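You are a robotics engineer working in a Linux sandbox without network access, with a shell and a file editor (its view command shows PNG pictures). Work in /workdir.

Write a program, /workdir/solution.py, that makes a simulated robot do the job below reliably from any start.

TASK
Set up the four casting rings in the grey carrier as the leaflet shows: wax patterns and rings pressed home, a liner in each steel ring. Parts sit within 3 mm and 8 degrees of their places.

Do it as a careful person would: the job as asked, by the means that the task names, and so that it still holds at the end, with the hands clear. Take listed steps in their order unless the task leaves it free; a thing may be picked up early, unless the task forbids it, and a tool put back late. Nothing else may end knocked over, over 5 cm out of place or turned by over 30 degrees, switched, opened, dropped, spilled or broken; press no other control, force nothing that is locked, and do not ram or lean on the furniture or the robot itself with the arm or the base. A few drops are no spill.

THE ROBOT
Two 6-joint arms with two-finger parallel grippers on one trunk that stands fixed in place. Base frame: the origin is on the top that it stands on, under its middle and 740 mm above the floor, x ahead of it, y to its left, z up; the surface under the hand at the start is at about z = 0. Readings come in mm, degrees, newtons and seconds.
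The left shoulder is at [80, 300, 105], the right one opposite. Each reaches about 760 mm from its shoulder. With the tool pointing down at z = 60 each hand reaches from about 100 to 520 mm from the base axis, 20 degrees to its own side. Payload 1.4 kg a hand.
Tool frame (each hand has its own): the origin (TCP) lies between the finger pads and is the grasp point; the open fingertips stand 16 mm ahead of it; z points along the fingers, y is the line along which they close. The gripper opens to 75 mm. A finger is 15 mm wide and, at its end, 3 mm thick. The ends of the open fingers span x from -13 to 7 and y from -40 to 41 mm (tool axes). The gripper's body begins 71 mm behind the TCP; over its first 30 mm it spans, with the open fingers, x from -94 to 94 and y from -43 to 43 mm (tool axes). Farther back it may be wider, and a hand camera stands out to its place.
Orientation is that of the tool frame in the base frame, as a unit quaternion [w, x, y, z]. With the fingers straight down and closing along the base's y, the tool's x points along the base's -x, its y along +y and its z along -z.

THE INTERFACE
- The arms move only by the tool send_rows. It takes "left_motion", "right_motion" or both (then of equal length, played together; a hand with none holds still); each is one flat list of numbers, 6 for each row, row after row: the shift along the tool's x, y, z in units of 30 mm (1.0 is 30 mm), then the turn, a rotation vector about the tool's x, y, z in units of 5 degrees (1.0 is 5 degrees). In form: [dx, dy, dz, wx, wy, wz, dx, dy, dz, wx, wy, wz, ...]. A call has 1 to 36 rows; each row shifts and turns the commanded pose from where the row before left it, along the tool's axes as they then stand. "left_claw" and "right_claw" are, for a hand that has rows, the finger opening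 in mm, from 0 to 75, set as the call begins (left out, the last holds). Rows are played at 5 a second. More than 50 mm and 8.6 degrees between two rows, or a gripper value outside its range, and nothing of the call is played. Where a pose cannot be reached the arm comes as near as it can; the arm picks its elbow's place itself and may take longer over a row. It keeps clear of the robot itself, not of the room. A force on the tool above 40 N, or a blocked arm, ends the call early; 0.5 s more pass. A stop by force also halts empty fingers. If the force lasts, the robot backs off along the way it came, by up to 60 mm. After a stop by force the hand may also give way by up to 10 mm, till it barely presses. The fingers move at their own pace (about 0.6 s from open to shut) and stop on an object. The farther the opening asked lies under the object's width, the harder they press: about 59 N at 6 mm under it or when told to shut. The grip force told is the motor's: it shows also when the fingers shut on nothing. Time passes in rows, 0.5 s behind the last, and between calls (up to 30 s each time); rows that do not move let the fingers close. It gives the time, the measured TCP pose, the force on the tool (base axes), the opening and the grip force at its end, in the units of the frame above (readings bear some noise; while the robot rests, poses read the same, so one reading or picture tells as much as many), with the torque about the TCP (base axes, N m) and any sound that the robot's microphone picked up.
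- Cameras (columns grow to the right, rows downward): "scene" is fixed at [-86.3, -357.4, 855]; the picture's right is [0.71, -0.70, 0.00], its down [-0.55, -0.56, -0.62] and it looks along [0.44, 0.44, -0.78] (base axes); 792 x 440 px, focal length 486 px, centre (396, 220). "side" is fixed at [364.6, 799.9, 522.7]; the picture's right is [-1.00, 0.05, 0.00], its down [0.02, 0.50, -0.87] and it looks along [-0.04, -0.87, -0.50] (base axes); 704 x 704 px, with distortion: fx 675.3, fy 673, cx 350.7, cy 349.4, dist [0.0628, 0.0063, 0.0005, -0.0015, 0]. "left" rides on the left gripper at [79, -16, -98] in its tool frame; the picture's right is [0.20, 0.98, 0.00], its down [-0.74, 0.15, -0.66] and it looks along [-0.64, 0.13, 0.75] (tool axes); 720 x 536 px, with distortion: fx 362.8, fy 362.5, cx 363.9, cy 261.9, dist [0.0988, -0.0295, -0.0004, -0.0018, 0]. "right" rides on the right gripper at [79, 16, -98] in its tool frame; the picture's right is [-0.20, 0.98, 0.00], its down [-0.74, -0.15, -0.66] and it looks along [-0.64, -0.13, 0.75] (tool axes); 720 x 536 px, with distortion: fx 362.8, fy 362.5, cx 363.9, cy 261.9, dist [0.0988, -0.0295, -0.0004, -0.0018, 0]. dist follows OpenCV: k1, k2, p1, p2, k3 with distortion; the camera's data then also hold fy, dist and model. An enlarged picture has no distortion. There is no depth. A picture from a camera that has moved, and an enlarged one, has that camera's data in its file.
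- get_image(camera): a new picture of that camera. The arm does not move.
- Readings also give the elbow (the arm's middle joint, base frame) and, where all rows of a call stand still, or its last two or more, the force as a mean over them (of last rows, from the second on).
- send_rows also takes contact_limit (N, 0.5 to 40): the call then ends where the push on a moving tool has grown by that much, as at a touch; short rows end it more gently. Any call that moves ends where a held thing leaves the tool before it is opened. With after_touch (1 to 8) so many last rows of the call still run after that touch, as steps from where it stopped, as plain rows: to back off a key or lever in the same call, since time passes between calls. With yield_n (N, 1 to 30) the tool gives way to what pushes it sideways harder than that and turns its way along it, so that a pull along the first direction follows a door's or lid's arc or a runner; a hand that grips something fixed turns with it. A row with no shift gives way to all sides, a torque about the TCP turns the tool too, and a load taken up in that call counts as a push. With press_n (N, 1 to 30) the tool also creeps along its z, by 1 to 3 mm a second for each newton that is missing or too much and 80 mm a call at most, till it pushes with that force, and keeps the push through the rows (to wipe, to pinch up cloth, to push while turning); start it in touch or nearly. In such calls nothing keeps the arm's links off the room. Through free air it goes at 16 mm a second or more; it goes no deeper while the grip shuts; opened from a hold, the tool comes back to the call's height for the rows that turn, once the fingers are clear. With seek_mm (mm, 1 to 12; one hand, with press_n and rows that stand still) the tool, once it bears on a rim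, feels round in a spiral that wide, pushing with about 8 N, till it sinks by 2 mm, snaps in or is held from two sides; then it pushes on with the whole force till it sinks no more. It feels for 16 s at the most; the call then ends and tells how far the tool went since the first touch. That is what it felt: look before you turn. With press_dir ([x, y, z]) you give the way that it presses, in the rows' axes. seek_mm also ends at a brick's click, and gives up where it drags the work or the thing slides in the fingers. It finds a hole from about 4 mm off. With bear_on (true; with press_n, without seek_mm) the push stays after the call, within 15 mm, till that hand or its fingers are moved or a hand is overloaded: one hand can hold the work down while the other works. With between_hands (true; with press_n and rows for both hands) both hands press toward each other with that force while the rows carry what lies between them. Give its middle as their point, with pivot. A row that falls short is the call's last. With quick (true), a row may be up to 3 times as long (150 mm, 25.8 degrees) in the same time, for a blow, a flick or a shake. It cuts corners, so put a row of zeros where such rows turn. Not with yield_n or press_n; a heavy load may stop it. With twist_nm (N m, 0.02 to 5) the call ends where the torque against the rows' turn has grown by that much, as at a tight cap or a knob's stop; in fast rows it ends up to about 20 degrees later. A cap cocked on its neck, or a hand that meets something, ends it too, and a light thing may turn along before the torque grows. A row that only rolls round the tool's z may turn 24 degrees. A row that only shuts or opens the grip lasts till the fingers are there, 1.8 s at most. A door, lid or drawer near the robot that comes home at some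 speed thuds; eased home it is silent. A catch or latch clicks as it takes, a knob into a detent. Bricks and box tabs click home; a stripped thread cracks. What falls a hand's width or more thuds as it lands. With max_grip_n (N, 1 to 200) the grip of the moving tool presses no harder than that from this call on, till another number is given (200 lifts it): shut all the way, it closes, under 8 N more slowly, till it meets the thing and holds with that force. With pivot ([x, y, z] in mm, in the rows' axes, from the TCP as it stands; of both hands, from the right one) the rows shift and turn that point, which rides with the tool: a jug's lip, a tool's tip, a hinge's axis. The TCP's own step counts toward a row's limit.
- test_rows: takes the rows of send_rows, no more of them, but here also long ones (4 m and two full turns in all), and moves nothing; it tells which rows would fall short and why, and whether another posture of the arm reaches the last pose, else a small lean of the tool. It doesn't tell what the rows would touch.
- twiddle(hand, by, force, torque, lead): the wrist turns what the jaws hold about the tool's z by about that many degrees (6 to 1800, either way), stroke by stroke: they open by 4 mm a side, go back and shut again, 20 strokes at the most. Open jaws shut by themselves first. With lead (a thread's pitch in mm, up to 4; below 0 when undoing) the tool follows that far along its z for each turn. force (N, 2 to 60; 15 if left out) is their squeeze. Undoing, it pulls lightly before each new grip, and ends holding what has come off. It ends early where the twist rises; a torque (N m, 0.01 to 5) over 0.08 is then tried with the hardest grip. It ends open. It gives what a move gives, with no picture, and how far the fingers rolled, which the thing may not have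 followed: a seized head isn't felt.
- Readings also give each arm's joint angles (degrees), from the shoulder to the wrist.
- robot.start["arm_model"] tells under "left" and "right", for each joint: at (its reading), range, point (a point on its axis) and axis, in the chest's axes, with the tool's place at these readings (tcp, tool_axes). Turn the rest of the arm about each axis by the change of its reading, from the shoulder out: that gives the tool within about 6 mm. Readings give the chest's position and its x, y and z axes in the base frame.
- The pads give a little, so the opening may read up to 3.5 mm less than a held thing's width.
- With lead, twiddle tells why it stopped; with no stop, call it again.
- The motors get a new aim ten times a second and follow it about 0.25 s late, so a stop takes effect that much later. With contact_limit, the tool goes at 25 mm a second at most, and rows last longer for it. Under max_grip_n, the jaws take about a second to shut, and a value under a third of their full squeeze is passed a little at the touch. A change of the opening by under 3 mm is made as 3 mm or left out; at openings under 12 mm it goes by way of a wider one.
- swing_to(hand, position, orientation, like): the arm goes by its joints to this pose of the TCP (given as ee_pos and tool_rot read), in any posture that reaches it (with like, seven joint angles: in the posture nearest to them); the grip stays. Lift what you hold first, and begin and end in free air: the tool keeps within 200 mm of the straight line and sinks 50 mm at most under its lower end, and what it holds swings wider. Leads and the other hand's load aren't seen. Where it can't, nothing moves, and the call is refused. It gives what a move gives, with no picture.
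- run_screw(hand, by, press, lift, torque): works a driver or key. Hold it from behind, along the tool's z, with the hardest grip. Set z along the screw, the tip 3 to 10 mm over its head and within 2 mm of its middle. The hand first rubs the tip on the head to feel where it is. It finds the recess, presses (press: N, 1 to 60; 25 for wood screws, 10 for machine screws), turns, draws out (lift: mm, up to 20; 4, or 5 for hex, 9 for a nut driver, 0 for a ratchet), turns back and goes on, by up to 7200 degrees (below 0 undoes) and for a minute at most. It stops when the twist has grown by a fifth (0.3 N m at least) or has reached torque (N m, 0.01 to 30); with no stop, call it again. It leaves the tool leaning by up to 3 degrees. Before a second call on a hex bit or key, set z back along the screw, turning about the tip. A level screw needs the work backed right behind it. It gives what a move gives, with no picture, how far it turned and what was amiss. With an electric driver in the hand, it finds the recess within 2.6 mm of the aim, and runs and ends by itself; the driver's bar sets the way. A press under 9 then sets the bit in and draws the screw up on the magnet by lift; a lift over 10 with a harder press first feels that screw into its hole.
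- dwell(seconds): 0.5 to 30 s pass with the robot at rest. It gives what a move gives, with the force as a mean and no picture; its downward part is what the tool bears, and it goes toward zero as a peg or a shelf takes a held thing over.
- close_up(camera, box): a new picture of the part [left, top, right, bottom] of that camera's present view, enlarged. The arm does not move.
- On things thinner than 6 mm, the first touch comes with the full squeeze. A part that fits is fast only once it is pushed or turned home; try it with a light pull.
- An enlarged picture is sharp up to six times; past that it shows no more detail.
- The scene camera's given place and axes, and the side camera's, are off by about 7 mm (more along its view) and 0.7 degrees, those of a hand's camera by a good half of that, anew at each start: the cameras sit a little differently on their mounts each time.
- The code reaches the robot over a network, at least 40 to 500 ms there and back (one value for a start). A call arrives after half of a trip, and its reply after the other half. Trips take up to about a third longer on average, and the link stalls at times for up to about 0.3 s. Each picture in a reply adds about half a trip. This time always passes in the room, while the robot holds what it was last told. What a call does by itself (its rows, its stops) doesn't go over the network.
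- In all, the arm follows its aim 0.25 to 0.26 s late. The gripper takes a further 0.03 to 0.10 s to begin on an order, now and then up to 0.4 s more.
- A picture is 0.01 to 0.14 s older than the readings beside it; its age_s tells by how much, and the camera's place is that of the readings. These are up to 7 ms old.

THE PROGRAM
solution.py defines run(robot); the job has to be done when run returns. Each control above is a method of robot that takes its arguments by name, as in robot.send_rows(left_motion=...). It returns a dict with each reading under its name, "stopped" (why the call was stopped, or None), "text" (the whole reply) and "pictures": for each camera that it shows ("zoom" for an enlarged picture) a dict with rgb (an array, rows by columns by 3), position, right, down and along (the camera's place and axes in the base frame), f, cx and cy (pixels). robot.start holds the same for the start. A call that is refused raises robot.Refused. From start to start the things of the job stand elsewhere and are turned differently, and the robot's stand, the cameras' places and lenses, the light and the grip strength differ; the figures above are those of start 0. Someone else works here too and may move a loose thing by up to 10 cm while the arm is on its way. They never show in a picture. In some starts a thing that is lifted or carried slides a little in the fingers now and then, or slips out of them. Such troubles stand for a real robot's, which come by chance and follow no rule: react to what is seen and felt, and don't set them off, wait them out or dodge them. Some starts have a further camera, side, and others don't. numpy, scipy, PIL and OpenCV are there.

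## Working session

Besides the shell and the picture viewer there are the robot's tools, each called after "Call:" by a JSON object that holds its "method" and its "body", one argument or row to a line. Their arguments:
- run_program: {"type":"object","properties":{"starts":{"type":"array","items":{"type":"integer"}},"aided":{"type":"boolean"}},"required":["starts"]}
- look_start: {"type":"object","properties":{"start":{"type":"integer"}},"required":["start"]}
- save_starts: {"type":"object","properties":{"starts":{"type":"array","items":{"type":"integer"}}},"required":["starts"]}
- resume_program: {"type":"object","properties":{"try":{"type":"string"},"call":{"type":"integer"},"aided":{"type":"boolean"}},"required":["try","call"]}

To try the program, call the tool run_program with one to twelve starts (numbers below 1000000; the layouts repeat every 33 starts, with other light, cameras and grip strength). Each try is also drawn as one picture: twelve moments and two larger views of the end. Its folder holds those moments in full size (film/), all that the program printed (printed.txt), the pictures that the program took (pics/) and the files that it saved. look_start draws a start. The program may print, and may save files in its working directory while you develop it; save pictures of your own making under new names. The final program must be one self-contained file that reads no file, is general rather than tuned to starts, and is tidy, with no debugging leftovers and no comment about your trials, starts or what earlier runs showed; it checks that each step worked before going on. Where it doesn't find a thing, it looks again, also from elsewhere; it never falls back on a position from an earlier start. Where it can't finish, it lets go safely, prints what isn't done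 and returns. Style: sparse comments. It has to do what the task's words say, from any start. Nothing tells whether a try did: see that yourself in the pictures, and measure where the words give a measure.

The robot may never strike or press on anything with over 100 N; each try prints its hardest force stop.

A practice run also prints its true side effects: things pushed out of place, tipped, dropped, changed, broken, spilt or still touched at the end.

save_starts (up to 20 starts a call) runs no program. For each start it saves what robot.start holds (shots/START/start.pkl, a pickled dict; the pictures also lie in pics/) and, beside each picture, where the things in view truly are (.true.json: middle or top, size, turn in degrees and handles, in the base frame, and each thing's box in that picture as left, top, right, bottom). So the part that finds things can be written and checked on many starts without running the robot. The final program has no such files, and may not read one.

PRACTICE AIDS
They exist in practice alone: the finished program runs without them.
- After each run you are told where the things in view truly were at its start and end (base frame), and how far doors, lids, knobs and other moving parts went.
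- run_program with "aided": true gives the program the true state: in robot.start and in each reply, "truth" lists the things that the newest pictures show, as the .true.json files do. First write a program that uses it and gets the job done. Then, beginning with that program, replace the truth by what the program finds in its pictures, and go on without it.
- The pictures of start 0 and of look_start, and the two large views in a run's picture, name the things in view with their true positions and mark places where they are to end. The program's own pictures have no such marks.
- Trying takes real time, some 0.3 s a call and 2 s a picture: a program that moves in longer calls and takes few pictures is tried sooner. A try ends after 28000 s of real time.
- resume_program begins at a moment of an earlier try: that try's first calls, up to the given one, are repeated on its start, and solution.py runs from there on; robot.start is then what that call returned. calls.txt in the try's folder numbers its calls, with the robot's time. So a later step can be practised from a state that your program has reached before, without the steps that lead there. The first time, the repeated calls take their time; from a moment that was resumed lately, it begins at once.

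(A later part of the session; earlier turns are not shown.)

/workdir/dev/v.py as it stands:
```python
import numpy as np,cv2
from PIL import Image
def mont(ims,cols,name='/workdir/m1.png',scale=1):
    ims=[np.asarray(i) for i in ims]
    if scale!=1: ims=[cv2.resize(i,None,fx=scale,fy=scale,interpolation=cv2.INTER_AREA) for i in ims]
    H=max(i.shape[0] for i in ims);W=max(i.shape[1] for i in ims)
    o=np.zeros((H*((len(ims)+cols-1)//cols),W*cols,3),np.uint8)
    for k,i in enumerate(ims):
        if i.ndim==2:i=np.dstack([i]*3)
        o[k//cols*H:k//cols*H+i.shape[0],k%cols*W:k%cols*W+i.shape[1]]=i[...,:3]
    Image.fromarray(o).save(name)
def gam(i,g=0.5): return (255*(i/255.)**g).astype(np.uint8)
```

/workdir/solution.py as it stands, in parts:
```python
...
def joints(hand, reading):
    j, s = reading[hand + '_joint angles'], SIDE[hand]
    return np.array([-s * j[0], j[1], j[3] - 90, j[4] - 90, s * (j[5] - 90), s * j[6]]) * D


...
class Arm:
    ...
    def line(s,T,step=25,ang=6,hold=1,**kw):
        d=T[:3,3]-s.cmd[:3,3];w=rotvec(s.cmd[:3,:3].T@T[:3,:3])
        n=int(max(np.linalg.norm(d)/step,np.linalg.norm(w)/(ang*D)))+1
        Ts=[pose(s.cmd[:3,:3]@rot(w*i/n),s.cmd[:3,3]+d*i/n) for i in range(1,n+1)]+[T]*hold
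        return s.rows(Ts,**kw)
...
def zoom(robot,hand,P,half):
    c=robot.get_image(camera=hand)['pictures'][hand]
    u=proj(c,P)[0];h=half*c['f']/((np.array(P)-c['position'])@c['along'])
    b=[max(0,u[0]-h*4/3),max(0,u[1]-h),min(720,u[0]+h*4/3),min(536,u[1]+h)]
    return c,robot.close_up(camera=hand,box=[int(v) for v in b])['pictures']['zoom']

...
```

```bash
mkdir -p /workdir/src; cd /workdir/src; cat > a_geometry.py <<'E'
"""Sets up the four casting rings in the grey carrier. Lengths are in mm, angles in radians."""
import itertools

import cv2
import numpy as np
from scipy import ndimage
from scipy.optimize import least_squares
from scipy.spatial.transform import Rotation

DEG = np.pi / 180
X, Y, Z = 0, 1, 2
UP = np.array([0., 0., 1.])
rng = np.random.default_rng(0)
inv = np.linalg.inv


class Setback(Exception):
    """A step did not work and may be tried again."""


# ---------------------------------------------------------------- geometry

def shift(x=0., y=0., z=0.):
    x, y, z = np.broadcast_arrays(x, y, z)
    T = np.tile(np.eye(4), x.shape + (1, 1))
    T[..., 0, 3], T[..., 1, 3], T[..., 2, 3] = x, y, z
    return T


def turn(axis, angle):
    T = np.tile(np.eye(4), np.shape(angle) + (1, 1))
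    i, j = (axis + 1) % 3, (axis + 2) % 3
    T[..., i, i] = T[..., j, j] = np.cos(angle)
    T[..., j, i] = np.sin(angle)
    T[..., i, j] = -T[..., j, i]
    return T


def twist(v):
    """The pose for a shift and a rotation vector."""
    T = shift(*v[:3])
    T[:3, :3] = Rotation.from_rotvec(v[3:]).as_matrix()
    return T


def untwist(T):
    return np.concatenate([T[..., :3, 3], Rotation.from_matrix(T[..., :3, :3]).as_rotvec()], -1)


def apply(T, points):
    points = np.asarray(points, float)
    origin = T[..., :3, 3] if points.ndim == 1 else T[..., None, :3, 3]
    return points @ np.swapaxes(T[..., :3, :3], -1, -2) + origin


def length(v):
    return np.linalg.norm(v, axis=-1)


def unit(v):
    return v / (length(v)[..., None] + 1e-12)


def lean(T):
    """The angle between a pose's z axis and the vertical."""
    return np.arccos(np.clip(T[..., 2, 2], -1, 1))


def grid(*axes):
    return np.stack(np.meshgrid(*axes, indexing='ij'), -1).reshape(-1, len(axes))


def segment_distance(points, a, b):
    a, d = np.asarray(a, float), np.subtract(b, a)
    t = np.clip(((points - a) * d).sum(-1) / (d * d).sum(-1), 0, 1)
    return length(points - a - t[..., None] * d)


# ---------------------------------------------------------------- kinematics

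LINKS = [((0, 0, 0), Z), ((20, 0, 0), Y), ((0, 0, 264), Y), ((245, 0, 60), Y), ((0, 0, -74), X), ((0, 0, 0), Z)]
DOWN = np.diag([-1., 1., -1., 1.])
FLANGE = DOWN @ shift(44, 0, 166.25)
MASSES = [(1, (0, 0, 132), 1.2), (2, (122, 0, 30), 1.), (3, (30, 0, -44), .5), (4, (0, 0, 0), .4), (6, (-40, 0, -95), .7)]


def frames(q):
    """The frames after each joint, then the tool's, seen from the shoulder."""
    T, out = np.eye(4), []
    for j, (offset, axis) in enumerate(LINKS):
        T = T @ shift(*offset) @ turn(axis, q[..., j])
        out.append(T)
    return out + [T @ FLANGE]


def solve(T):
    """Joint angles for tool poses seen from the shoulder; NaN where out of reach."""
    wrist = T @ inv(FLANGE)
    x, y, z = np.moveaxis(wrist[..., :3, 3], -1, 0)
    heading = np.arctan2(y, x)
    M = turn(Z, -heading) @ wrist
    pitch = np.arctan2(M[..., 0, 2], M[..., 2, 2])
    r, z = np.hypot(x, y) - 20 + 74 * np.sin(pitch), z + 74 * np.cos(pitch)
    upper, fore = 264., np.hypot(245., 60.)
    cosine = (r * r + z * z - upper ** 2 - fore ** 2) / (2 * upper * fore)
    bend = np.arccos(np.where(abs(cosine) < 1, cosine, np.nan))
    shoulder = np.arctan2(r, z) - np.arctan2(fore * np.sin(bend), upper + fore * cosine)
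    elbow = bend - np.arctan2(245., 60.)
    return np.stack([heading, shoulder, elbow, pitch - shoulder - elbow, -np.arcsin(np.clip(M[..., 1, 2], -1, 1)),
                     np.arctan2(M[..., 1, 0], M[..., 1, 1])], -1)


def jacobian(q, point=(0, 0, 0)):
    F = frames(q)
    axes = np.array([F[j][:3, axis] for j, (_, axis) in enumerate(LINKS)])
    levers = apply(F[6], point) - np.array([f[:3, 3] for f in F[:6]])
    return np.vstack([np.cross(axes, levers).T, axes.T])


def gravity(q):
    """The torque of the arm's weight on each joint, in N m."""
    F = frames(q)
    torque = np.zeros(np.shape(q))
    for k, centre, mass in MASSES:
        for j, (_, axis) in enumerate(LINKS[:k + 1]):
            moment = np.cross(apply(F[k], centre) - F[j][..., :3, 3], UP * -.00981 * mass)
            torque[..., j] += (moment * F[j][..., :3, axis]).sum(-1)
    return torque


def tool_pose(point, yaw, tilt, roll=0.):
    """Fingers down at a point; a positive tilt points them toward the camera's side."""
    return shift(*np.moveaxis(np.asarray(point, float), -1, 0)) @ turn(Z, yaw) @ DOWN @ turn(Y, tilt) @ turn(X, roll)


# The robot's shape as balls: (x, z, radius) for a finger, (x, y, z, radius) otherwise.
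FINGER = np.array([(5, 14, 2), (1, 14, 2), (-3, 14, 2), (4, 7, 3), (-2, 7, 3), (-8, 7, 3), (3, -1, 4), (-6, -1, 4),
                   (-14, -1, 4), (2, -11, 5), (-10, -11, 5), (-21, -11, 5), (0, -23, 7), (-15, -23, 7), (-29, -23, 7),
                   (-2, -37, 9), (-21, -37, 9), (-40, -38, 9), (-3, -54, 11), (-28, -54, 11), (-52, -50, 11),
                   (-68, -57, 11), (-85, -62, 11), (-3, -68, 11), (-28, -68, 11), (-55, -68, 11)], float)
BODY = np.array([(x, y, -76, 16) for x in (-82, -57, -32, -7) for y in (-27, 0, 27)] + [(-80, 0, -98, 18)]
                + [(-44, 0, z, 32) for z in (-100, -125, -150, -175)], float)
BRACKET = np.array([(x, -.14 * (x + 44), .14 * x - 121, 8) for x in range(-5, 71, 15)] + [(86, -18, -107, 18)], float)
LIMBS = {3: np.array([(50, 0, -74, 38), (72, 0, -74, 36), (35, 0, -29, 34), (0, 0, 0, 42)], float),
         2: np.array([(245 * t, 0, 60 * t, 46) for t in (.8, .6, .4, .2, 0)]),
         1: np.array([(0, 0, 264 * t, 42) for t in (.8, .6, .4, .2, 0)])}


def hand_balls(side, width):
    x, z, r = np.repeat(FINGER, 2, 0).T
    y = (width / 2 + .8 * r) * np.tile([-1, 1], len(FINGER))
    return np.vstack([np.c_[x, y, z, r], BODY, BRACKET * [1, side, 1, 1]])


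def place_balls(T, balls):
    centres = apply(T, balls[:, :3])
    return np.concatenate([centres, np.broadcast_to(balls[:, 3:], centres.shape[:-1] + (1,))], -1)
E
cat > b_arm.py <<'E'


# ---------------------------------------------------------------- one arm

STIFFNESS = np.array([80, 80, 80, 10, 10, 10.])
FRICTION = np.array([.42, .7, .9, 1.2, 1.1, 1.]) * DEG
JITTER = np.array([.12, .18, .18, .2, .2, .2]) * DEG
# What is calibrated: the arm's mount, the camera's mount, joint offsets, joint flex and backlash.
ERROR_MEAN = np.r_[np.zeros(18), np.array([0, .03, .03, .45, .6, .5, -.17, -.07, -.03, -.06, -.12, -.07]) * DEG]
ERROR_SPREAD = np.r_[10, 5, 4, np.array([.7, 1, .7]) * DEG, 3, 3, 3, [.4 * DEG] * 3, [3 * DEG] * 6,
                     np.array([.01, .08, .08, .25, .25, .25] + [.07] * 6) * DEG]


class Arm:
    def __init__(self, robot, name):
        self.robot, self.name, self.side = robot, name, 1 if name == 'left' else -1
        self.shoulder = shift(60, 300 * self.side, 105)
        self.mount = shift(78.6, -16.3 * self.side, -98) @ turn(Z, -(90 + 11.7 * self.side) * DEG) \
            @ turn(X, 41.06 * DEG) @ turn(Z, np.pi)
        self.low, self.high = np.array([[-145, -88, -88, -178, -88, -118], [145, 118, 85, -2, 88, 118]]) * DEG
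        self.lens = robot.start['pictures'][name]
        self.errors = ERROR_MEAN.copy()
        self.lag_precision = np.tile(np.diag([1 / .3, 1 / .1, 1 / .4, 1 / .1]) ** 2, (6, 1, 1))
        self.lag_evidence = np.array([self.lag_precision[j] @ [FRICTION[j], .05 * DEG, 0, 0] for j in range(6)])
        self.held, self.in_hand = None, None
        self.read(robot.start)
        self.aim = self.q.copy()

    def read(self, reply):
        a, s = reply[self.name + '_joint angles'], self.side
        q = np.array([-s * a[0], a[1], a[3] - 90, a[4] - 90, s * (a[5] - 90), s * a[6]]) * DEG
        J = jacobian(q)[:3] / .13
        miss = (reply[self.name + '_ee_pos'] - self.nominal(q)[:3, 3]) / .13
        self.q = q + np.linalg.solve(J.T @ J + np.eye(6) / (.035 * DEG) ** 2, J.T @ miss)
        self.width = reply[self.name + '_width']

    def nominal(self, q):
        return self.shoulder @ frames(q)[6]

    def bent(self, q, strain=0., errors=None):
        """True joint angles for motor angles q; strain is the aim's lead over them."""
        e = self.errors if errors is None else errors
        return q + e[12:18] + e[18:24] * gravity(q) + e[24:30] * np.tanh(4 * strain / DEG)

    def base(self, errors=None):
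        return self.shoulder @ twist((self.errors if errors is None else errors)[:6])

    def lens_pose(self, errors=None):
        return self.mount @ twist((self.errors if errors is None else errors)[6:12])

    def tool_at(self, q, strain=0., errors=None):
        return self.base(errors) @ frames(self.bent(q, strain, errors))[6]

    @property
    def tool(self):
        return self.tool_at(self.q, self.aim - self.q)

    def joints_for(self, T):
        true = solve(inv(self.base()) @ T)
        return 2 * true - self.bent(true)

    def slack(self, q):
        """The distance to the nearest joint limit."""
        return np.nan_to_num(np.minimum(q - self.low, self.high - q).min(-1), nan=-1)

    def balls(self, q, width, load=True):
        """The balls of the hand with its load, then of the wrist, the forearm and the upper arm."""
        F, base, hand = frames(self.bent(q)), self.base(), hand_balls(self.side, width)
        if load and self.held:
            hand = np.vstack([hand, place_balls(self.in_hand, self.held.shape.balls)])
        return np.concatenate([place_balls(base @ F[k], b) for k, b in [(6, hand), *LIMBS.items()]], -2)

    def lag_terms(self, q, way):
        load = gravity(q)
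        return np.stack([way, way * abs(load), np.ones(6), load], -1)

    def lead(self, q, way):
        """How far the aim must lie beyond q to overcome friction and sag."""
        weights = np.linalg.solve(self.lag_precision, self.lag_evidence[..., None])[..., 0]
        return (self.lag_terms(q, way) * weights).sum(-1)

    def learn_lag(self, way):
        terms = self.lag_terms(self.q, way) * abs(way)[:, None] / .2
        self.lag_precision += terms[:, :, None] * terms[:, None, :]
        self.lag_evidence += terms * (self.aim - self.q)[:, None] / .2

    def play(self, aims, hold=1, width=None, **options):
        """Sends joint aims as rows, split so that no row is too long."""
        poses, last = [self.nominal(self.aim)], self.aim
        for aim in list(aims) + [aims[-1]] * hold:
            aim = np.clip(aim, self.low + .2 * DEG, self.high - .2 * DEG)
            for count in itertools.count(1):
                T = self.nominal(np.linspace(last, aim, count + 1))
                steps = untwist(inv(T[:-1]) @ T[1:])
                if length(steps[:, :3]).max() < 45 and length(steps[:, 3:]).max() < 8.2 * DEG:
                    break
            poses, last = poses + list(T[1:]), aim
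        poses = np.array(poses)
        rows = untwist(inv(poses[:-1]) @ poses[1:]) / np.repeat([30, 5 * DEG], 3)
        if width is not None:
            options[self.name + '_claw'] = float(width)
        for i in range(0, len(rows), 36):
            reply = self.robot.send_rows(**{self.name + '_motion': rows[i:i + 36].ravel().tolist()}, **options)
            self.read(reply)
            if reply['stopped'] or 'out of reach' in reply['text']:
                self.recover()
                raise Setback(reply['stopped'] or 'the arm fell short')
        self.aim = last

    def swing(self, q):
        """Sets the commanded pose absolutely."""
        T = self.nominal(q)
        self.read(self.robot.swing_to(hand=self.name, position=T[:3, 3].tolist(),
                                      orientation=np.roll(Rotation.from_matrix(T[:3, :3]).as_quat(), 1).tolist()))
        self.aim = q.copy()

    def recover(self):
        """After a stop the commanded pose is unknown: rises into free air and sets it anew."""
        T = self.nominal(self.q)
        count = int(np.clip((120 - T[2, 3]) / 10, 1, 7))
        row = np.r_[T[2, :3] / 3, 0, 0, 0]
        self.read(self.robot.send_rows(**{self.name + '_motion': np.tile(row, count).tolist()}))
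        try:
            self.swing(np.clip(self.q, self.low + DEG, self.high - DEG))
        except self.robot.Refused:
            self.aim = self.q.copy()

    def follow(self, path, step=40., hold=1, **options):
        """Moves through joint waypoints, leading each joint by its friction."""
        aims, last, way = [], self.q, np.zeros(6)
        for q in path:
            travel = q - last
            way = np.where(abs(travel) > .1 * DEG, np.sign(travel), way)
            reach = abs(jacobian(q)[:3] @ travel).sum()
            count = int(max(reach / step, abs(travel).max() / (step * .19 * DEG))) + 1
            lead = self.lead(q, way)
            aims += [p + lead for p in np.linspace(last, q, count + 1)[1:]] + [q + lead] * (count > 2)
            last = q
        self.play(aims, hold, **options)
        if hold:
            self.learn_lag(way * (abs(travel) > 2 * DEG))

    def glide(self, goal, step=12., **options):
        """Moves the tool to a pose along a straight line."""
        start = self.tool
        move = np.r_[goal[:3, 3] - start[:3, 3], untwist(inv(start) @ goal)[3:]]
        count = int(max(length(move[:3]) / step, length(move[3:]) / (5 * DEG))) + 1
        poses = [shift(*move[:3] * t) @ start @ twist(np.r_[0, 0, 0, move[3:] * t])
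                 for t in np.linspace(0, 1, count + 1)[1:]]
        path = self.joints_for(np.array(poses))
        if self.slack(path).min() < -2 * DEG:
            raise Setback('out of reach')
        self.follow(path, **options)

    def grip(self, width, force=None):
        options = {} if force is None else {'max_grip_n': float(force)}
        self.play([self.aim], hold=0, width=width, **options)

    def step_joints(self, change):
        """Moves only the joints with a change; friction keeps the others where they are."""
        way = np.sign(change)
        strain, lead = self.aim - self.q, self.lead(self.q, way)
        lead = np.where(way * (strain - lead) > 0, strain, lead)
        self.play([np.where(way != 0, self.q + change + lead, self.aim)], hold=2)

    def settle(self, point, goal, weights, tolerance, attitude, tries=8):
        """Brings a point of the tool to a goal. Each joint that moves adds its own jitter, so few are used."""
        for attempt in range(tries + 1):
            T = self.tool
            miss = weights @ (goal - apply(T, point))
            if length(miss) < tolerance or attempt == tries:
                return length(miss) < tolerance
            twist_weights = np.array([.25, .25, .1]) / DEG
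            miss = np.r_[miss, twist_weights * untwist(attitude @ inv(T))[3:]]
            J = jacobian(self.bent(self.q), point)
            J = np.vstack([weights @ J[:3], twist_weights[:, None] * J[3:]])
            options = []
            for used in itertools.product((0, 1), repeat=6):
                change = np.linalg.lstsq(J * used, miss, rcond=1e-6)[0] * used
                if any(used) and self.slack(self.q + change) > min(1.5 * DEG, self.slack(self.q) - .1 * DEG):
                    cost = ((J @ change - miss) ** 2).sum() + ((J * used * JITTER) ** 2).sum()
                    options.append((cost, tuple(change)))
            if not options:
                return False
            self.step_joints(np.array(min(options)[1]))

    def push(self, forces, point=(0, 0, 0), hold=2):
        """Plays forces at a point of the tool by aiming each joint beyond where it stands."""
        J = jacobian(self.bent(self.q), point)[:3] / 1000
        rest = self.q + self.lead(self.q, np.zeros(6))
        self.play([rest + force @ J / STIFFNESS for force in np.atleast_2d(forces)], hold)
E
cat > c_view.py <<'E'


# ---------------------------------------------------------------- pictures

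class View:
    """An undistorted picture from a hand camera, whole or enlarged around a point."""

    def __init__(self, arm, others, point=None, half=None):
        self.arm, self.q, self.strain, self.width = arm, arm.q.copy(), arm.aim - arm.q, arm.width
        self.others = others
        self.pose = arm.tool @ arm.lens_pose()
        picture = arm.robot.close_up(camera=arm.name, box=self.box(point, half))['pictures']['zoom']
        self.rgb, self.f, self.centre = picture['rgb'], picture['f'], np.array([picture['cx'], picture['cy']])
        self.cache = {}

    def box(self, point, half):
        lens = self.arm.lens
        size = np.array(lens['rgb'].shape[1::-1])
        if point is None:
            return [0, 0, *size.tolist()]
        p = apply(inv(self.pose), point)
        ray = p[:2] / p[2]
        r2 = min(ray @ ray, 1.5)
        middle = ray * (1 + lens['dist'][0] * r2 + lens['dist'][1] * r2 ** 2) * lens['f'] + [lens['cx'], lens['cy']]
        extent = size * np.clip(2 * half * lens['f'] / p[2] / size[1], 1 / 6, 1)
        corner = np.clip(middle - extent / 2, 0, size - extent)
        return [int(v) for v in (*corner, *(corner + extent))]

    def update(self):
        self.pose = self.arm.tool_at(self.q, self.strain) @ self.arm.lens_pose()

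    @property
    def eye(self):
        return self.pose[:3, 3]

    def project(self, points):
        p = (points - self.eye) @ self.pose[:3, :3]
        return p[..., :2] / np.maximum(p[..., 2:], 1e-3) * self.f + self.centre

    def rays(self, pixels):
        xy = (np.asarray(pixels, float) - self.centre) / self.f
        return np.concatenate([xy, np.ones_like(xy[..., :1])], -1) @ self.pose[:3, :3].T

    def on_plane(self, pixels, z):
        rays = self.rays(pixels)
        return self.eye + rays * (z - self.eye[2]) / np.minimum(rays[..., 2:], -1e-3)


def look_poses(arm, point, distances, count, tilts=(-45, 30)):
    """Random joint angles from which the camera sees a point above its fingers."""
    T = tool_pose(np.zeros(3), rng.uniform(-np.pi, np.pi, count), rng.uniform(*tilts, count) * DEG,
                  rng.uniform(-20, 20, count) * DEG)
    camera = T @ arm.lens_pose()
    ray = unit(np.c_[rng.uniform(-.3, .3, count), rng.uniform(-.42, -.3, count), np.ones(count)])
    ray = (camera[:, :3, :3] @ ray[..., None])[..., 0]
    T[:, :3, 3] = point - ray * rng.uniform(*distances, (count, 1)) - camera[:, :3, 3]
    q = arm.joints_for(T)
    return q[arm.slack(q) > 4 * DEG]


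def blocked(eye, points, balls):
    """Whether balls stand between an eye and each point."""
    rays, reach = unit(points - eye), length(points - eye)
    along = rays @ (balls[:, :3] - eye).T
    aside = length(balls[:, :3] - eye) ** 2 - along ** 2
    return ((aside < balls[:, 3] ** 2) & (along > 20) & (along < reach[..., None])).any(-1)
E
cat > e_world.py <<'E'


# ---------------------------------------------------------------- the room and the ways through it

MAST = np.array([(0, 0, 15, 58)] + [(-.28 * z, 0, z, 42) for z in range(60, 700, 35)], float)
ARM_FOOT = np.array([(60, 300, z, 52) for z in (20, 65)], float)
TIPS = 24


class World:
    def __init__(self, robot):
        self.robot = robot
        self.arms = [Arm(robot, name) for name in ('left', 'right')]
        self.parts, self.leaflets, self.clutter = [], [], None
        self.views = []

    def other(self, arm):
        return self.arms[arm is self.arms[0]]

    def robot_balls(self, arm):
        """All of the robot that does not belong to this arm's moving links."""
        other = self.other(arm)
        return np.vstack([MAST, ARM_FOOT, ARM_FOOT * [1, -1, 1, 1], other.balls(other.q, other.width)[40:]])

    def look(self, arm, point=None, half=None):
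        view = View(arm, np.vstack([self.robot_balls(arm), arm.balls(arm.q, arm.width)[-14:]]), point, half)
        self.views.append(view)
        return view

    def room(self, arm, q, width, ignore=(), load=True, alone=False):
        """The least distance between an arm and everything else."""
        balls = arm.balls(q, width, load)
        p, r = balls[..., :3], balls[..., 3]
        x, y, z = np.moveaxis(p, -1, 0)
        gap = z + 8. + 10 * (np.arange(z.shape[-1]) < TIPS)
        if self.clutter is None:
            gap = np.minimum.reduce([(455 + .5 * z - x) * .89, z - np.clip(60 - .5 * (y + 100), 60, 100), 720 - abs(y)])
        else:
            gap = np.minimum.reduce([gap, self.clutter.distance(p), *(leaf.distance(p) for leaf in self.leaflets),
                                     *(part.distance(p) for part in self.parts if part.on_table(ignore, self.arms))])
        gap = np.minimum(gap, segment_distance(p, (0, 0, 0), (-200, 0, 700)) - 45)
        gap = np.minimum(gap, np.maximum(np.hypot(x, y) - 60, z - 60))
        gap = (gap - r)[..., :-3].min(-1)
        F = [arm.base() @ f for f in frames(arm.bent(q))[1:3]]
        shoulder, elbow = F[0][..., None, :3, 3], F[1][..., None, :3, 3]
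        own = np.minimum(segment_distance(p, shoulder, elbow), segment_distance(p, shoulder * [1, 1, 0], shoulder))
        gap = np.minimum(gap, (own - r - 50)[..., :-10].min(-1))
        other = self.other(arm)
        theirs = ARM_FOOT * [1, other.side, 1, 1]
        if not alone:
            theirs = np.vstack([theirs, other.balls(other.q, other.width)[::-1][np.r_[:38, 38:90:5]]])
        mine = balls[..., np.r_[0:52:5, 52:balls.shape[-2]], None, :]
        return np.minimum(gap, (length(mine[..., :3] - theirs[:, :3]) - mine[..., 3] - theirs[:, 3] - 15).min((-1, -2)))

    def route(self, arm, goal, width):
        """Joint waypoints to a goal, with a margin that may shrink only near either end."""
        start = arm.q
        ends = np.array([start, goal])
        levers = np.array([500, 500, 400, 280, 220, 150.])
        room_at_ends = self.room(arm, ends, width)

        def passable(a, b):
            q = np.linspace(a, b, int(length((b - a) * levers) / 25) + 3)
            away = length((q[:, None] - ends) * levers)
            need = np.minimum(18, (room_at_ends - 2 + .1 * away).min(-1))
            return (self.room(arm, q, width) > need).all()

        if passable(start, goal):
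            return [goal]
        trees = [[start]], [[goal]]
        for k in range(400):
            t = (k % 2, rng.uniform())[k > 11]
            T = arm.tool_at(start + t * (goal - start))
            q = arm.joints_for(shift(z=rng.uniform(20, 100)) @ T) if k < 12 else \
                start + t * (goal - start) + rng.normal([0, -8, -12, 0, 0, 0], 6 + k / 20) * DEG * [1, 1, 1, 1.5, 1.5, 2]
            q = np.clip(q, arm.low + 3 * DEG, arm.high - 3 * DEG)
            if not self.room(arm, q, width) > 18:
                continue
            found = []
            for tree in trees:
                near = sorted(tree, key=lambda path: length((path[-1] - q) * levers))[:2]
                path = next((path for path in [tree[0]] + near if passable(path[-1], q)), None)
                if path:
                    tree.append(path + [q])
                    found.append(path)
            if len(found) == 2:
                return found[0][1:] + [q] + found[1][::-1]
        raise Setback('no free way')

    def travel(self, arm, goal, width=None):
        arm.follow(self.route(arm, goal, arm.width if width is None else max(width, arm.width)), width=width, hold=2)

    def park(self, arm):
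        goal = np.array([55 * arm.side, -25, 5, -12, 0, 0]) * DEG
        if abs(arm.q - goal).max() > 4 * DEG:
            self.travel(arm, goal)

    def sees(self, arm, q, points, width=0.):
        """Which points the camera would see from these joint angles."""
        camera = arm.tool_at(q) @ arm.lens_pose()
        p = apply(inv(camera), points)
        inside = (abs(p[:, 0]) < .85 * p[:, 2]) & (p[:, 1] > -.62 * p[:, 2]) & (p[:, 1] < .25 * p[:, 2])
        own = arm.balls(q, width)
        balls = np.vstack([np.delete(own, np.s_[69:76], 0), self.robot_balls(arm)])
        inside[inside] = ~blocked(camera[:3, 3], points[inside], balls + [0, 0, 0, 2])
        return inside, camera[:3, 3]

    def survey_poses(self, arm, count):
        """Joint angles from which the camera covers this arm's half of the table."""
        points = grid(np.arange(0, 601, 30), np.arange(-90, 750 if arm.side > 0 else 420, 30) * arm.side, [10.])
        q = rng.uniform([-100, -60, -50, -50, -40, -112], [100, 50, 45, -5, 40, 112], (2500, 6)) * DEG
        T = arm.tool_at(q)
        q = q[(T[:, 2, 3] > 110) & (T[:, 2, 3] < 300) & ((T @ arm.mount)[:, 2, 2] < -.45)]
        q = q[self.room(arm, q, 0) > 30]
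        worth = []
        for pose in q:
            seen, eye = self.sees(arm, pose, points)
            reach = length(points - eye)
            worth.append(seen * np.clip((520 - reach) / 150, 0, 1) * np.clip((eye[2] / reach - .5) / .2, 0, 1))
        worth, wanted, chosen = np.array(worth), np.ones(len(points)), []
        for _ in range(count):
            best = (worth @ wanted).argmax()
            wanted *= 1 - .65 * worth[best]
            worth[abs(q - q[best]).max(-1) < 15 * DEG] = 0
            chosen.append(q[best])
        return chosen

    def tour(self, arm, poses):
        """Takes a whole picture at each of the poses."""
        poses, views = list(poses), []
        while poses:
            q = poses.pop(int(length((np.array(poses) - arm.q) * [2, 1, 1, 1, 1, 1]).argmin()))
            try:
                self.travel(arm, q, 0)
                views.append(self.look(arm))
            except Setback:
                continue
        return views

    def target_poses(self, arm, point, count):
        """Joint angles that differ as much as may be and all see a point."""
        for far in (300, 420, 560, 750):
            q = look_poses(arm, point, (far - 110, far), 3000)
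            q = q[arm.tool_at(q)[:, 2, 3] < 260][:500]
            q = q[self.room(arm, q, 0) > 28] if len(q) else q
            corners = point + grid([-60, 60], [-60, 60], [0])
            q = np.array([pose for pose in q for seen, eye in [self.sees(arm, pose, corners)]
                          if seen.all() and eye[2] > .3 * length(eye - point)])
            if len(q) > 4 * count:
                break
        chosen = list(q[:1])
        while 0 < len(chosen) < min(count, len(q)):
            chosen.append(q[length((q[:, None] - chosen) * [2, 1.5, 1.5, 1, 1, .6]).min(-1).argmax()])
        return chosen
E
cat > x_rec.py <<'E'


def dump(world, name='out.pkl', **extra):
    import pickle
    V = [dict(hand=v.arm.name, q=v.q, strain=v.strain, width=v.width, others=v.others, rgb=v.rgb, f=v.f, centre=v.centre, pose=v.pose) for v in world.views]
    start = {k: v for k, v in world.robot.start.items() if k != 'pictures'}
    start['pictures'] = {h: world.robot.start['pictures'][h] for h in ('left', 'right')}
    pickle.dump(dict(views=V, start=start, errors=[a.errors for a in world.arms], **extra), open(name, 'wb'))
E
cat > x1.py <<'E'


def run(robot):
    import time
    t0 = time.time()
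    w = World(robot)
    car = np.array([t['centre'] for t in robot.start['truth'] if t['name'] == 'ring carrier'][0])
    for arm in w.arms:
        arm.swing(arm.joints_for(tool_pose([370, 295 * arm.side, 175], 0, -20 * DEG)))
    for arm in w.arms:
        w.park(arm)
    marks = []
    for arm in w.arms:
        w.tour(arm, w.survey_poses(arm, 9 if arm.side > 0 else 7))
        marks.append(len(w.views))
        w.tour(arm, w.target_poses(arm, car, 10))
        marks.append(len(w.views))
        w.park(arm)
    print(marks, time.time() - t0)
    dump(w, lag=[np.linalg.solve(a.lag_precision, a.lag_evidence[..., None])[..., 0] / DEG for a in w.arms])
E
cat > mk.sh <<'E'
cd /workdir/src; cat [a-w]_*.py "$@" > /workdir/solution.py
E
cat > fake.py <<'E'
import pickle,glob,sys
sys.path.insert(0,'/workdir/dev')
from v import mont,gam
for f in sorted(glob.glob('/workdir/src/[a-w]_*.py')): exec(compile(open(f).read(),f,'exec'))
np.set_printoptions(precision=2,suppress=True,linewidth=170)
class Fake:
    class Refused(Exception):pass
    def __init__(s,start): s.start=start
def load(path,errors=True):
    d=pickle.load(open(path,'rb'));w=World(Fake(d['start']))
    if errors:
        for a,e in zip(w.arms,d['errors']):a.errors=e
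    for v in d['views']:
        o=View.__new__(View);o.__dict__.update(v);o.arm=w.arms[v['hand']=='right'];o.cache={};w.views.append(o)
    w.data=d;w.truth={t['name']:t for t in d['start'].get('truth',[])}
    return w
E
cat > /tmp/t.py <<'E'
exec(open('/workdir/src/fake.py').read())
import time
w=World(Fake(pickle.load(open('/workdir/shots/2/start.pkl','rb'))))
for a in w.arms:
    print(a.q/DEG,a.tool[:3,3],w.room(a,a.q,75))
    q=a.joints_for(tool_pose([370,295*a.side,175],0,-20*DEG));print(q/DEG,w.room(a,q,75));a.q=q
for a in w.arms:
    g=np.array([55*a.side,-25,5,-12,0,0])*DEG;print(a.tool_at(g)[:3,3],w.room(a,g,75),len(w.route(a,g,75)));a.q=g
for a in w.arms:
    t=time.time();P=w.survey_poses(a,9);print(time.time()-t)
    for q in P:print(q/DEG,(a.tool_at(q)@a.mount)[:3,3])
    for c in ([280,20,7],[300,449,7]):
        t=time.time();P=w.target_poses(a,np.array(c),10);print(time.time()-t,len(P),np.std(P,0)/DEG)
        t=time.time();print([len(w.route(a,q,0)) for q in P],time.time()-t)
E
python3 /tmp/t.py
```

```text
[ 62.5   22.49  -8.73 -14.02   0.3  -61.3 ] [187.69 630.68 106.66] -11.636644011980252
[ -0.97   0.12   2.6  -23.34   0.33   0.91] 98.13037031614829
[  0.6   25.52 -16.18  -9.2    0.9   -0.8 ] [ 399.85 -293.22  120.54] 3.9082423902893453
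[  0.97   0.12   2.6  -23.34  -0.33  -0.91] 58.13037031614829
[178.4  469.09 255.77] 68.3585968460749 1
[ 178.4  -469.09  255.77] 68.3585968460749 1
0.7001779079437256
[ -4.   -13.32  11.78 -13.69 -30.73 110.99] [330.53 152.52 367.46]
[ 81.19 -14.28  23.28  -5.09 -33.7   46.42] [199.38 408.69 310.64]
[  40.06    1.85   -5.92   -6.25   25.35 -109.52] [207.65 605.17 366.08]
[ -31.16    0.8     0.35  -14.64   28.82 -111.69] [403.02 253.81 354.91]
[ 27.77  34.29 -44.29  -5.94   7.33 -44.64] [323.3  532.   268.57]
[-44.84 -30.51  37.6  -29.5  -28.37  84.55] [ 80.45  80.56 292.36]
[  92.85  -11.93   14.79   -5.83    3.49 -110.69] [-76.51 541.48 276.51]
[ -7.46  -6.49  16.39 -20.3  -15.28  98.58] [335.44 130.29 281.82]
[-42.72  28.48 -32.19 -32.91  12.75  92.6 ] [ 359.67 -117.92  286.86]
1.205096960067749 10 [35.02 20.74 21.42  9.87 26.79 71.86]
[1, 1, 1, 1, 1, 1, 1, 1, 1, 1] 0.07970929145812988
0.8889057636260986 10 [45.03 18.34 15.05  6.03 27.78 75.8 ]
[1, 1, 1, 1, 1, 1, 1, 1, 1, 1] 0.07129669189453125
0.530606746673584
[ -2.64 -13.37  26.24 -10.73  37.41 -61.94] [ 231.87 -174.24  308.35]
[-24.28 -13.3   28.09 -15.32  34.96 -66.13] [ 277.84 -248.6   293.87]
[  30.95    7.08  -13.91  -12.64   19.22 -106.19] [310.83   1.2  374.17]
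[ 20.56 -56.5   42.36  -8.   -28.34 108.86] [ 177.95 -404.37  305.73]
[ 66.8    1.58   7.94  -5.84  12.55 -95.14] [ 55.89  26.84 269.88]
[ 46.56  12.43 -13.21  -6.98  -1.53  61.41] [ 317.75 -175.61  276.64]
[-20.13  -3.15  21.43 -47.82  34.83 -81.03] [ 374.8  -265.74  293.38]
[ 30.69 -39.16  31.12 -21.68  35.46 -89.77] [ 100.81 -113.49  358.99]
[-23.74   2.38   8.4   -7.9   19.17 -68.36] [ 341.71 -275.67  282.93]
1.2821745872497559 10 [29.74 22.52 20.63 10.05 25.56 74.06]
[1, 1, 1, 1, 1, 1, 1, 1, 1, 1] 0.08397769927978516
0.18012237548828125 2 [ 1.15 15.52 14.33  1.87  1.69  7.5 ]
[1, 1] 0.015729188919067383
```

```bash
cd /workdir/src; python3 - <<'E'
s=open('x1.py').read()
s=s.replace("arm.swing(arm.joints_for(tool_pose([370, 295 * arm.side, 175], 0, -20 * DEG)))","arm.swing(np.r_[arm.q[0], 0, 0, -20 * DEG, 0, arm.q[5]])")
open('x1.py','w').write(s)
E
sh mk.sh x_rec.py x1.py
```

```text
(no output)
```

Call:
{"method": "run_program", "body": {
  "starts": [0,7,10,25],
  "aided": true
}}

```text
start 0: the program ran to its end; ended at 161 s after 79 calls; force stops 0; side effects: none; picture: runs/014_start0/film.png
truly, at the start (base frame, mm): ring carrier middle [255.0, 19.0, 7.0], turned -95.0 degrees; red sprue base middle [139.0, 183.0, 11.0], turned 15.0 degrees; small ring liner middle [411.0, -13.0, 25.0], turned -34.0 degrees; green sprue base middle [348.0, 161.0, 11.0], turned -32.0 degrees; yellow sprue base middle [270.0, 302.0, 11.0], turned 79.0 degrees; blue sprue base middle [249.0, 145.0, 11.0], turned -90.0 degrees; large ring liner middle [410.0, -181.0, 25.0], turned -113.0 degrees; red wax pattern middle [361.0, 310.0, 4.0], turned -158.0 degrees; small steel ring middle [183.0, -115.0, 17.0], turned -75.0 degrees; green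 wax pattern middle [554.0, 286.0, 4.0], turned 41.0 degrees; green silicone ring middle [385.0, -84.0, 20.0], turned 52.0 degrees; yellow wax pattern middle [409.0, 51.0, 6.0], turned -55.0 degrees; yellow silicone ring middle [207.0, -226.0, 27.0], turned -127.0 degrees; blue wax pattern middle [440.0, 285.0, 7.0], turned 82.0 degrees; large steel ring middle [403.0, -268.0, 27.0], turned -160.0 degrees; green post middle [442.0, -338.0, 53.0], turned -90.0 degrees
truly, at the end (base frame, mm): ring carrier middle [255.0, 19.0, 7.0], turned -95.0 degrees; red sprue base middle [139.0, 183.0, 11.0], turned 15.0 degrees; small ring liner middle [411.0, -13.0, 25.0], turned -34.0 degrees; green sprue base middle [348.0, 161.0, 11.0], turned -32.0 degrees; yellow sprue base middle [270.0, 302.0, 11.0], turned 79.0 degrees; blue sprue base middle [249.0, 145.0, 11.0], turned -90.0 degrees; large ring liner middle [410.0, -181.0, 25.0], turned -113.0 degrees; red wax pattern middle [361.0, 310.0, 4.0], turned -158.0 degrees; small steel ring middle [183.0, -115.0, 17.0], turned -75.0 degrees; green wax pattern middle [554.0, 286.0, 4.0], turned 41.0 degrees; green silicone ring middle [385.0, -84.0, 20.0], turned 52.0 degrees; yellow wax pattern middle [409.0, 51.0, 6.0], turned -55.0 degrees; yellow silicone ring middle [207.0, -226.0, 27.0], turned -127.0 degrees; blue wax pattern middle [440.0, 285.0, 7.0], turned 82.0 degrees; large steel ring middle [403.0, -268.0, 27.0], turned -160.0 degrees; black mounting plate middle [249.0, -450.0, 6.0], turned -90.0 degrees
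[9, 19, 26, 36] 92.43343949317932

start 7: the program ran to its end; ended at 171 s after 78 calls; force stops 0; side effects: none; picture: runs/014_start7/film.png
truly, at the start (base frame, mm): ring carrier middle [299.0, 10.0, 7.0], turned -90.0 degrees; red sprue base middle [137.0, 17.0, 11.0], turned -54.0 degrees; small ring liner middle [398.0, -268.0, 25.0], turned -129.0 degrees; green sprue base middle [336.0, 146.0, 11.0], turned -33.0 degrees; yellow sprue base middle [212.0, 247.0, 11.0], turned 63.0 degrees; blue sprue base middle [229.0, -146.0, 11.0], turned 178.0 degrees; large ring liner middle [455.0, -115.0, 25.0], turned 174.0 degrees; red wax pattern middle [199.0, -58.0, 4.0], turned 114.0 degrees; small steel ring middle [367.0, -202.0, 17.0], turned -46.0 degrees; green wax pattern middle [394.0, -26.0, 4.0], turned 128.0 degrees; green silicone ring middle [216.0, -258.0, 20.0], turned -131.0 degrees; yellow wax pattern middle [450.0, 68.0, 6.0], turned 110.0 degrees; yellow silicone ring middle [322.0, -118.0, 27.0], turned 82.0 degrees; blue wax pattern middle [372.0, 314.0, 7.0], turned -83.0 degrees; large steel ring middle [138.0, -67.0, 27.0], turned -115.0 degrees; green post middle [442.0, -338.0, 53.0], turned -90.0 degrees
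truly, at the end (base frame, mm): ring carrier middle [299.0, 10.0, 7.0], turned -90.0 degrees; red sprue base middle [137.0, 17.0, 11.0], turned -54.0 degrees; small ring liner middle [398.0, -268.0, 25.0], turned -129.0 degrees; green sprue base middle [336.0, 146.0, 11.0], turned -33.0 degrees; yellow sprue base middle [212.0, 247.0, 11.0], turned 63.0 degrees; blue sprue base middle [229.0, -146.0, 11.0], turned 178.0 degrees; large ring liner middle [455.0, -115.0, 25.0], turned 174.0 degrees; red wax pattern middle [199.0, -58.0, 4.0], turned 114.0 degrees; small steel ring middle [367.0, -202.0, 17.0], turned -46.0 degrees; green wax pattern middle [394.0, -26.0, 4.0], turned 128.0 degrees; green silicone ring middle [216.0, -258.0, 20.0], turned -131.0 degrees; yellow wax pattern middle [450.0, 68.0, 6.0], turned 110.0 degrees; yellow silicone ring middle [322.0, -118.0, 27.0], turned 82.0 degrees; blue wax pattern middle [372.0, 314.0, 7.0], turned -83.0 degrees; large steel ring middle [138.0, -67.0, 27.0], turned -115.0 degrees; black mounting plate middle [249.0, -450.0, 6.0], turned -90.0 degrees
[9, 19, 26, 36] 97.55263352394104

start 10: the program ran to its end; ended at 136 s after 58 calls; force stops 0; side effects: none; picture: runs/014_start10/film.png
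truly, at the start (base frame, mm): ring carrier middle [270.0, 192.0, 7.0], turned -94.0 degrees; red sprue base middle [347.0, 316.0, 11.0], turned -62.0 degrees; small ring liner middle [264.0, 53.0, 25.0], turned 68.0 degrees; green sprue base middle [505.0, 510.0, 11.0], turned 23.0 degrees; yellow sprue base middle [292.0, 498.0, 11.0], turned -2.0 degrees; blue sprue base middle [164.0, 360.0, 11.0], turned 4.0 degrees; large ring liner middle [406.0, -51.0, 25.0], turned 123.0 degrees; red wax pattern middle [387.0, 130.0, 4.0], turned -119.0 degrees; small steel ring middle [462.0, 171.0, 17.0], turned -21.0 degrees; green wax pattern middle [435.0, 538.0, 4.0], turned -32.0 degrees; green silicone ring middle [154.0, 66.0, 20.0], turned 109.0 degrees; yellow wax pattern middle [228.0, 408.0, 6.0], turned -177.0 degrees; yellow silicone ring middle [257.0, -33.0, 27.0], turned -131.0 degrees; blue wax pattern middle [376.0, 253.0, 7.0], turned 30.0 degrees; large steel ring middle [47.0, 119.0, 27.0], turned 52.0 degrees; incisal pin middle [439.0, -237.0, 49.0], turned -90.0 degrees
truly, at the end (base frame, mm): ring carrier middle [270.0, 192.0, 7.0], turned -94.0 degrees; red sprue base middle [347.0, 316.0, 11.0], turned -62.0 degrees; small ring liner middle [264.0, 53.0, 25.0], turned 68.0 degrees; green sprue base middle [505.0, 510.0, 11.0], turned 23.0 degrees; yellow sprue base middle [292.0, 498.0, 11.0], turned -2.0 degrees; blue sprue base middle [164.0, 360.0, 11.0], turned 4.0 degrees; large ring liner middle [406.0, -51.0, 25.0], turned 123.0 degrees; red wax pattern middle [387.0, 130.0, 4.0], turned -119.0 degrees; small steel ring middle [462.0, 171.0, 17.0], turned -21.0 degrees; green wax pattern middle [435.0, 538.0, 4.0], turned -32.0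 degrees; green silicone ring middle [154.0, 66.0, 20.0], turned 109.0 degrees; yellow wax pattern middle [228.0, 408.0, 6.0], turned -177.0 degrees; yellow silicone ring middle [257.0, -33.0, 27.0], turned -131.0 degrees; blue wax pattern middle [376.0, 253.0, 7.0], turned 30.0 degrees; large steel ring middle [47.0, 119.0, 27.0], turned 52.0 degrees; articulator frame middle [307.0, -375.0, 11.0], turned -90.0 degrees
[9, 9, 16, 26] 76.48161697387695

start 25: the program ran to its end; ended at 121 s after 56 calls; force stops 0; side effects: none; picture: runs/014_start25/film.png
truly, at the start (base frame, mm): ring carrier middle [256.0, 449.0, 7.0], turned -109.0 degrees; red sprue base middle [385.0, 720.0, 11.0], turned -126.0 degrees; small ring liner middle [169.0, 295.0, 25.0], turned 26.0 degrees; green sprue base middle [151.0, 596.0, 11.0], turned -96.0 degrees; yellow sprue base middle [320.0, 604.0, 11.0], turned -136.0 degrees; blue sprue base middle [285.0, 702.0, 11.0], turned 172.0 degrees; large ring liner middle [477.0, 139.0, 25.0], turned -51.0 degrees; red wax pattern middle [214.0, 607.0, 4.0], turned -126.0 degrees; small steel ring middle [301.0, 215.0, 17.0], turned 106.0 degrees; green wax pattern middle [424.0, 653.0, 4.0], turned 43.0 degrees; green silicone ring middle [304.0, 298.0, 20.0], turned -167.0 degrees; yellow wax pattern middle [138.0, 670.0, 6.0], turned -70.0 degrees; yellow silicone ring middle [442.0, 277.0, 27.0], turned -45.0 degrees; blue wax pattern middle [438.0, 564.0, 18.0], turned -166.0 degrees; large steel ring middle [190.0, 180.0, 27.0], turned -134.0 degrees; upper arm middle [376.0, -390.0, 8.0], turned -90.0 degrees
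truly, at the end (base frame, mm): ring carrier middle [256.0, 449.0, 7.0], turned -109.0 degrees; red sprue base middle [385.0, 720.0, 11.0], turned -126.0 degrees; small ring liner middle [169.0, 295.0, 25.0], turned 26.0 degrees; green sprue base middle [151.0, 596.0, 11.0], turned -96.0 degrees; yellow sprue base middle [320.0, 604.0, 11.0], turned -136.0 degrees; blue sprue base middle [285.0, 702.0, 11.0], turned 172.0 degrees; large ring liner middle [477.0, 139.0, 25.0], turned -51.0 degrees; red wax pattern middle [214.0, 607.0, 4.0], turned -126.0 degrees; small steel ring middle [301.0, 215.0, 17.0], turned 106.0 degrees; green wax pattern middle [424.0, 653.0, 4.0], turned 43.0 degrees; green silicone ring middle [304.0, 298.0, 20.0], turned -167.0 degrees; yellow wax pattern middle [138.0, 670.0, 6.0], turned -70.0 degrees; yellow silicone ring middle [442.0, 277.0, 27.0], turned -45.0 degrees; blue wax pattern middle [438.0, 564.0, 18.0], turned -166.0 degrees; large steel ring middle [190.0, 180.0, 27.0], turned -134.0 degrees; purple bite record middle [250.0, -410.0, 4.0], turned -90.0 degrees
[9, 9, 16, 25] 67.43246078491211
```

```bash
cd /workdir/src; cat > /tmp/t.py <<'E'
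exec(open('/workdir/src/fake.py').read())
w=load('/workdir/runs/014_start0/out.pkl')
print(w.data['lag'][0].T,w.data['lag'][1].T);v=w.views[0];print(v.f,v.centre,v.rgb.shape)
mont([v.rgb for v in w.views[:12]+w.views[19:27]],5,scale=.5)
E
python3 /tmp/t.py
```

```text
[[ 0.53  0.53  0.89  1.33  1.19  0.75]
 [ 0.05  0.1  -0.    0.06  0.03  0.05]
 [ 0.1   0.03 -0.25  0.02 -0.08 -0.06]
 [ 0.   -0.06  0.05 -0.04  0.02 -0.  ]] [[ 0.39  0.39  0.92  1.17  1.13  0.94]
 [ 0.05  0.12  0.03  0.07  0.06  0.05]
 [-0.04 -0.05 -0.07  0.05 -0.03  0.06]
 [ 0.   -0.03 -0.02  0.   -0.04 -0.  ]]
380.7 [361.9 263.9] (540, 720, 3)
```

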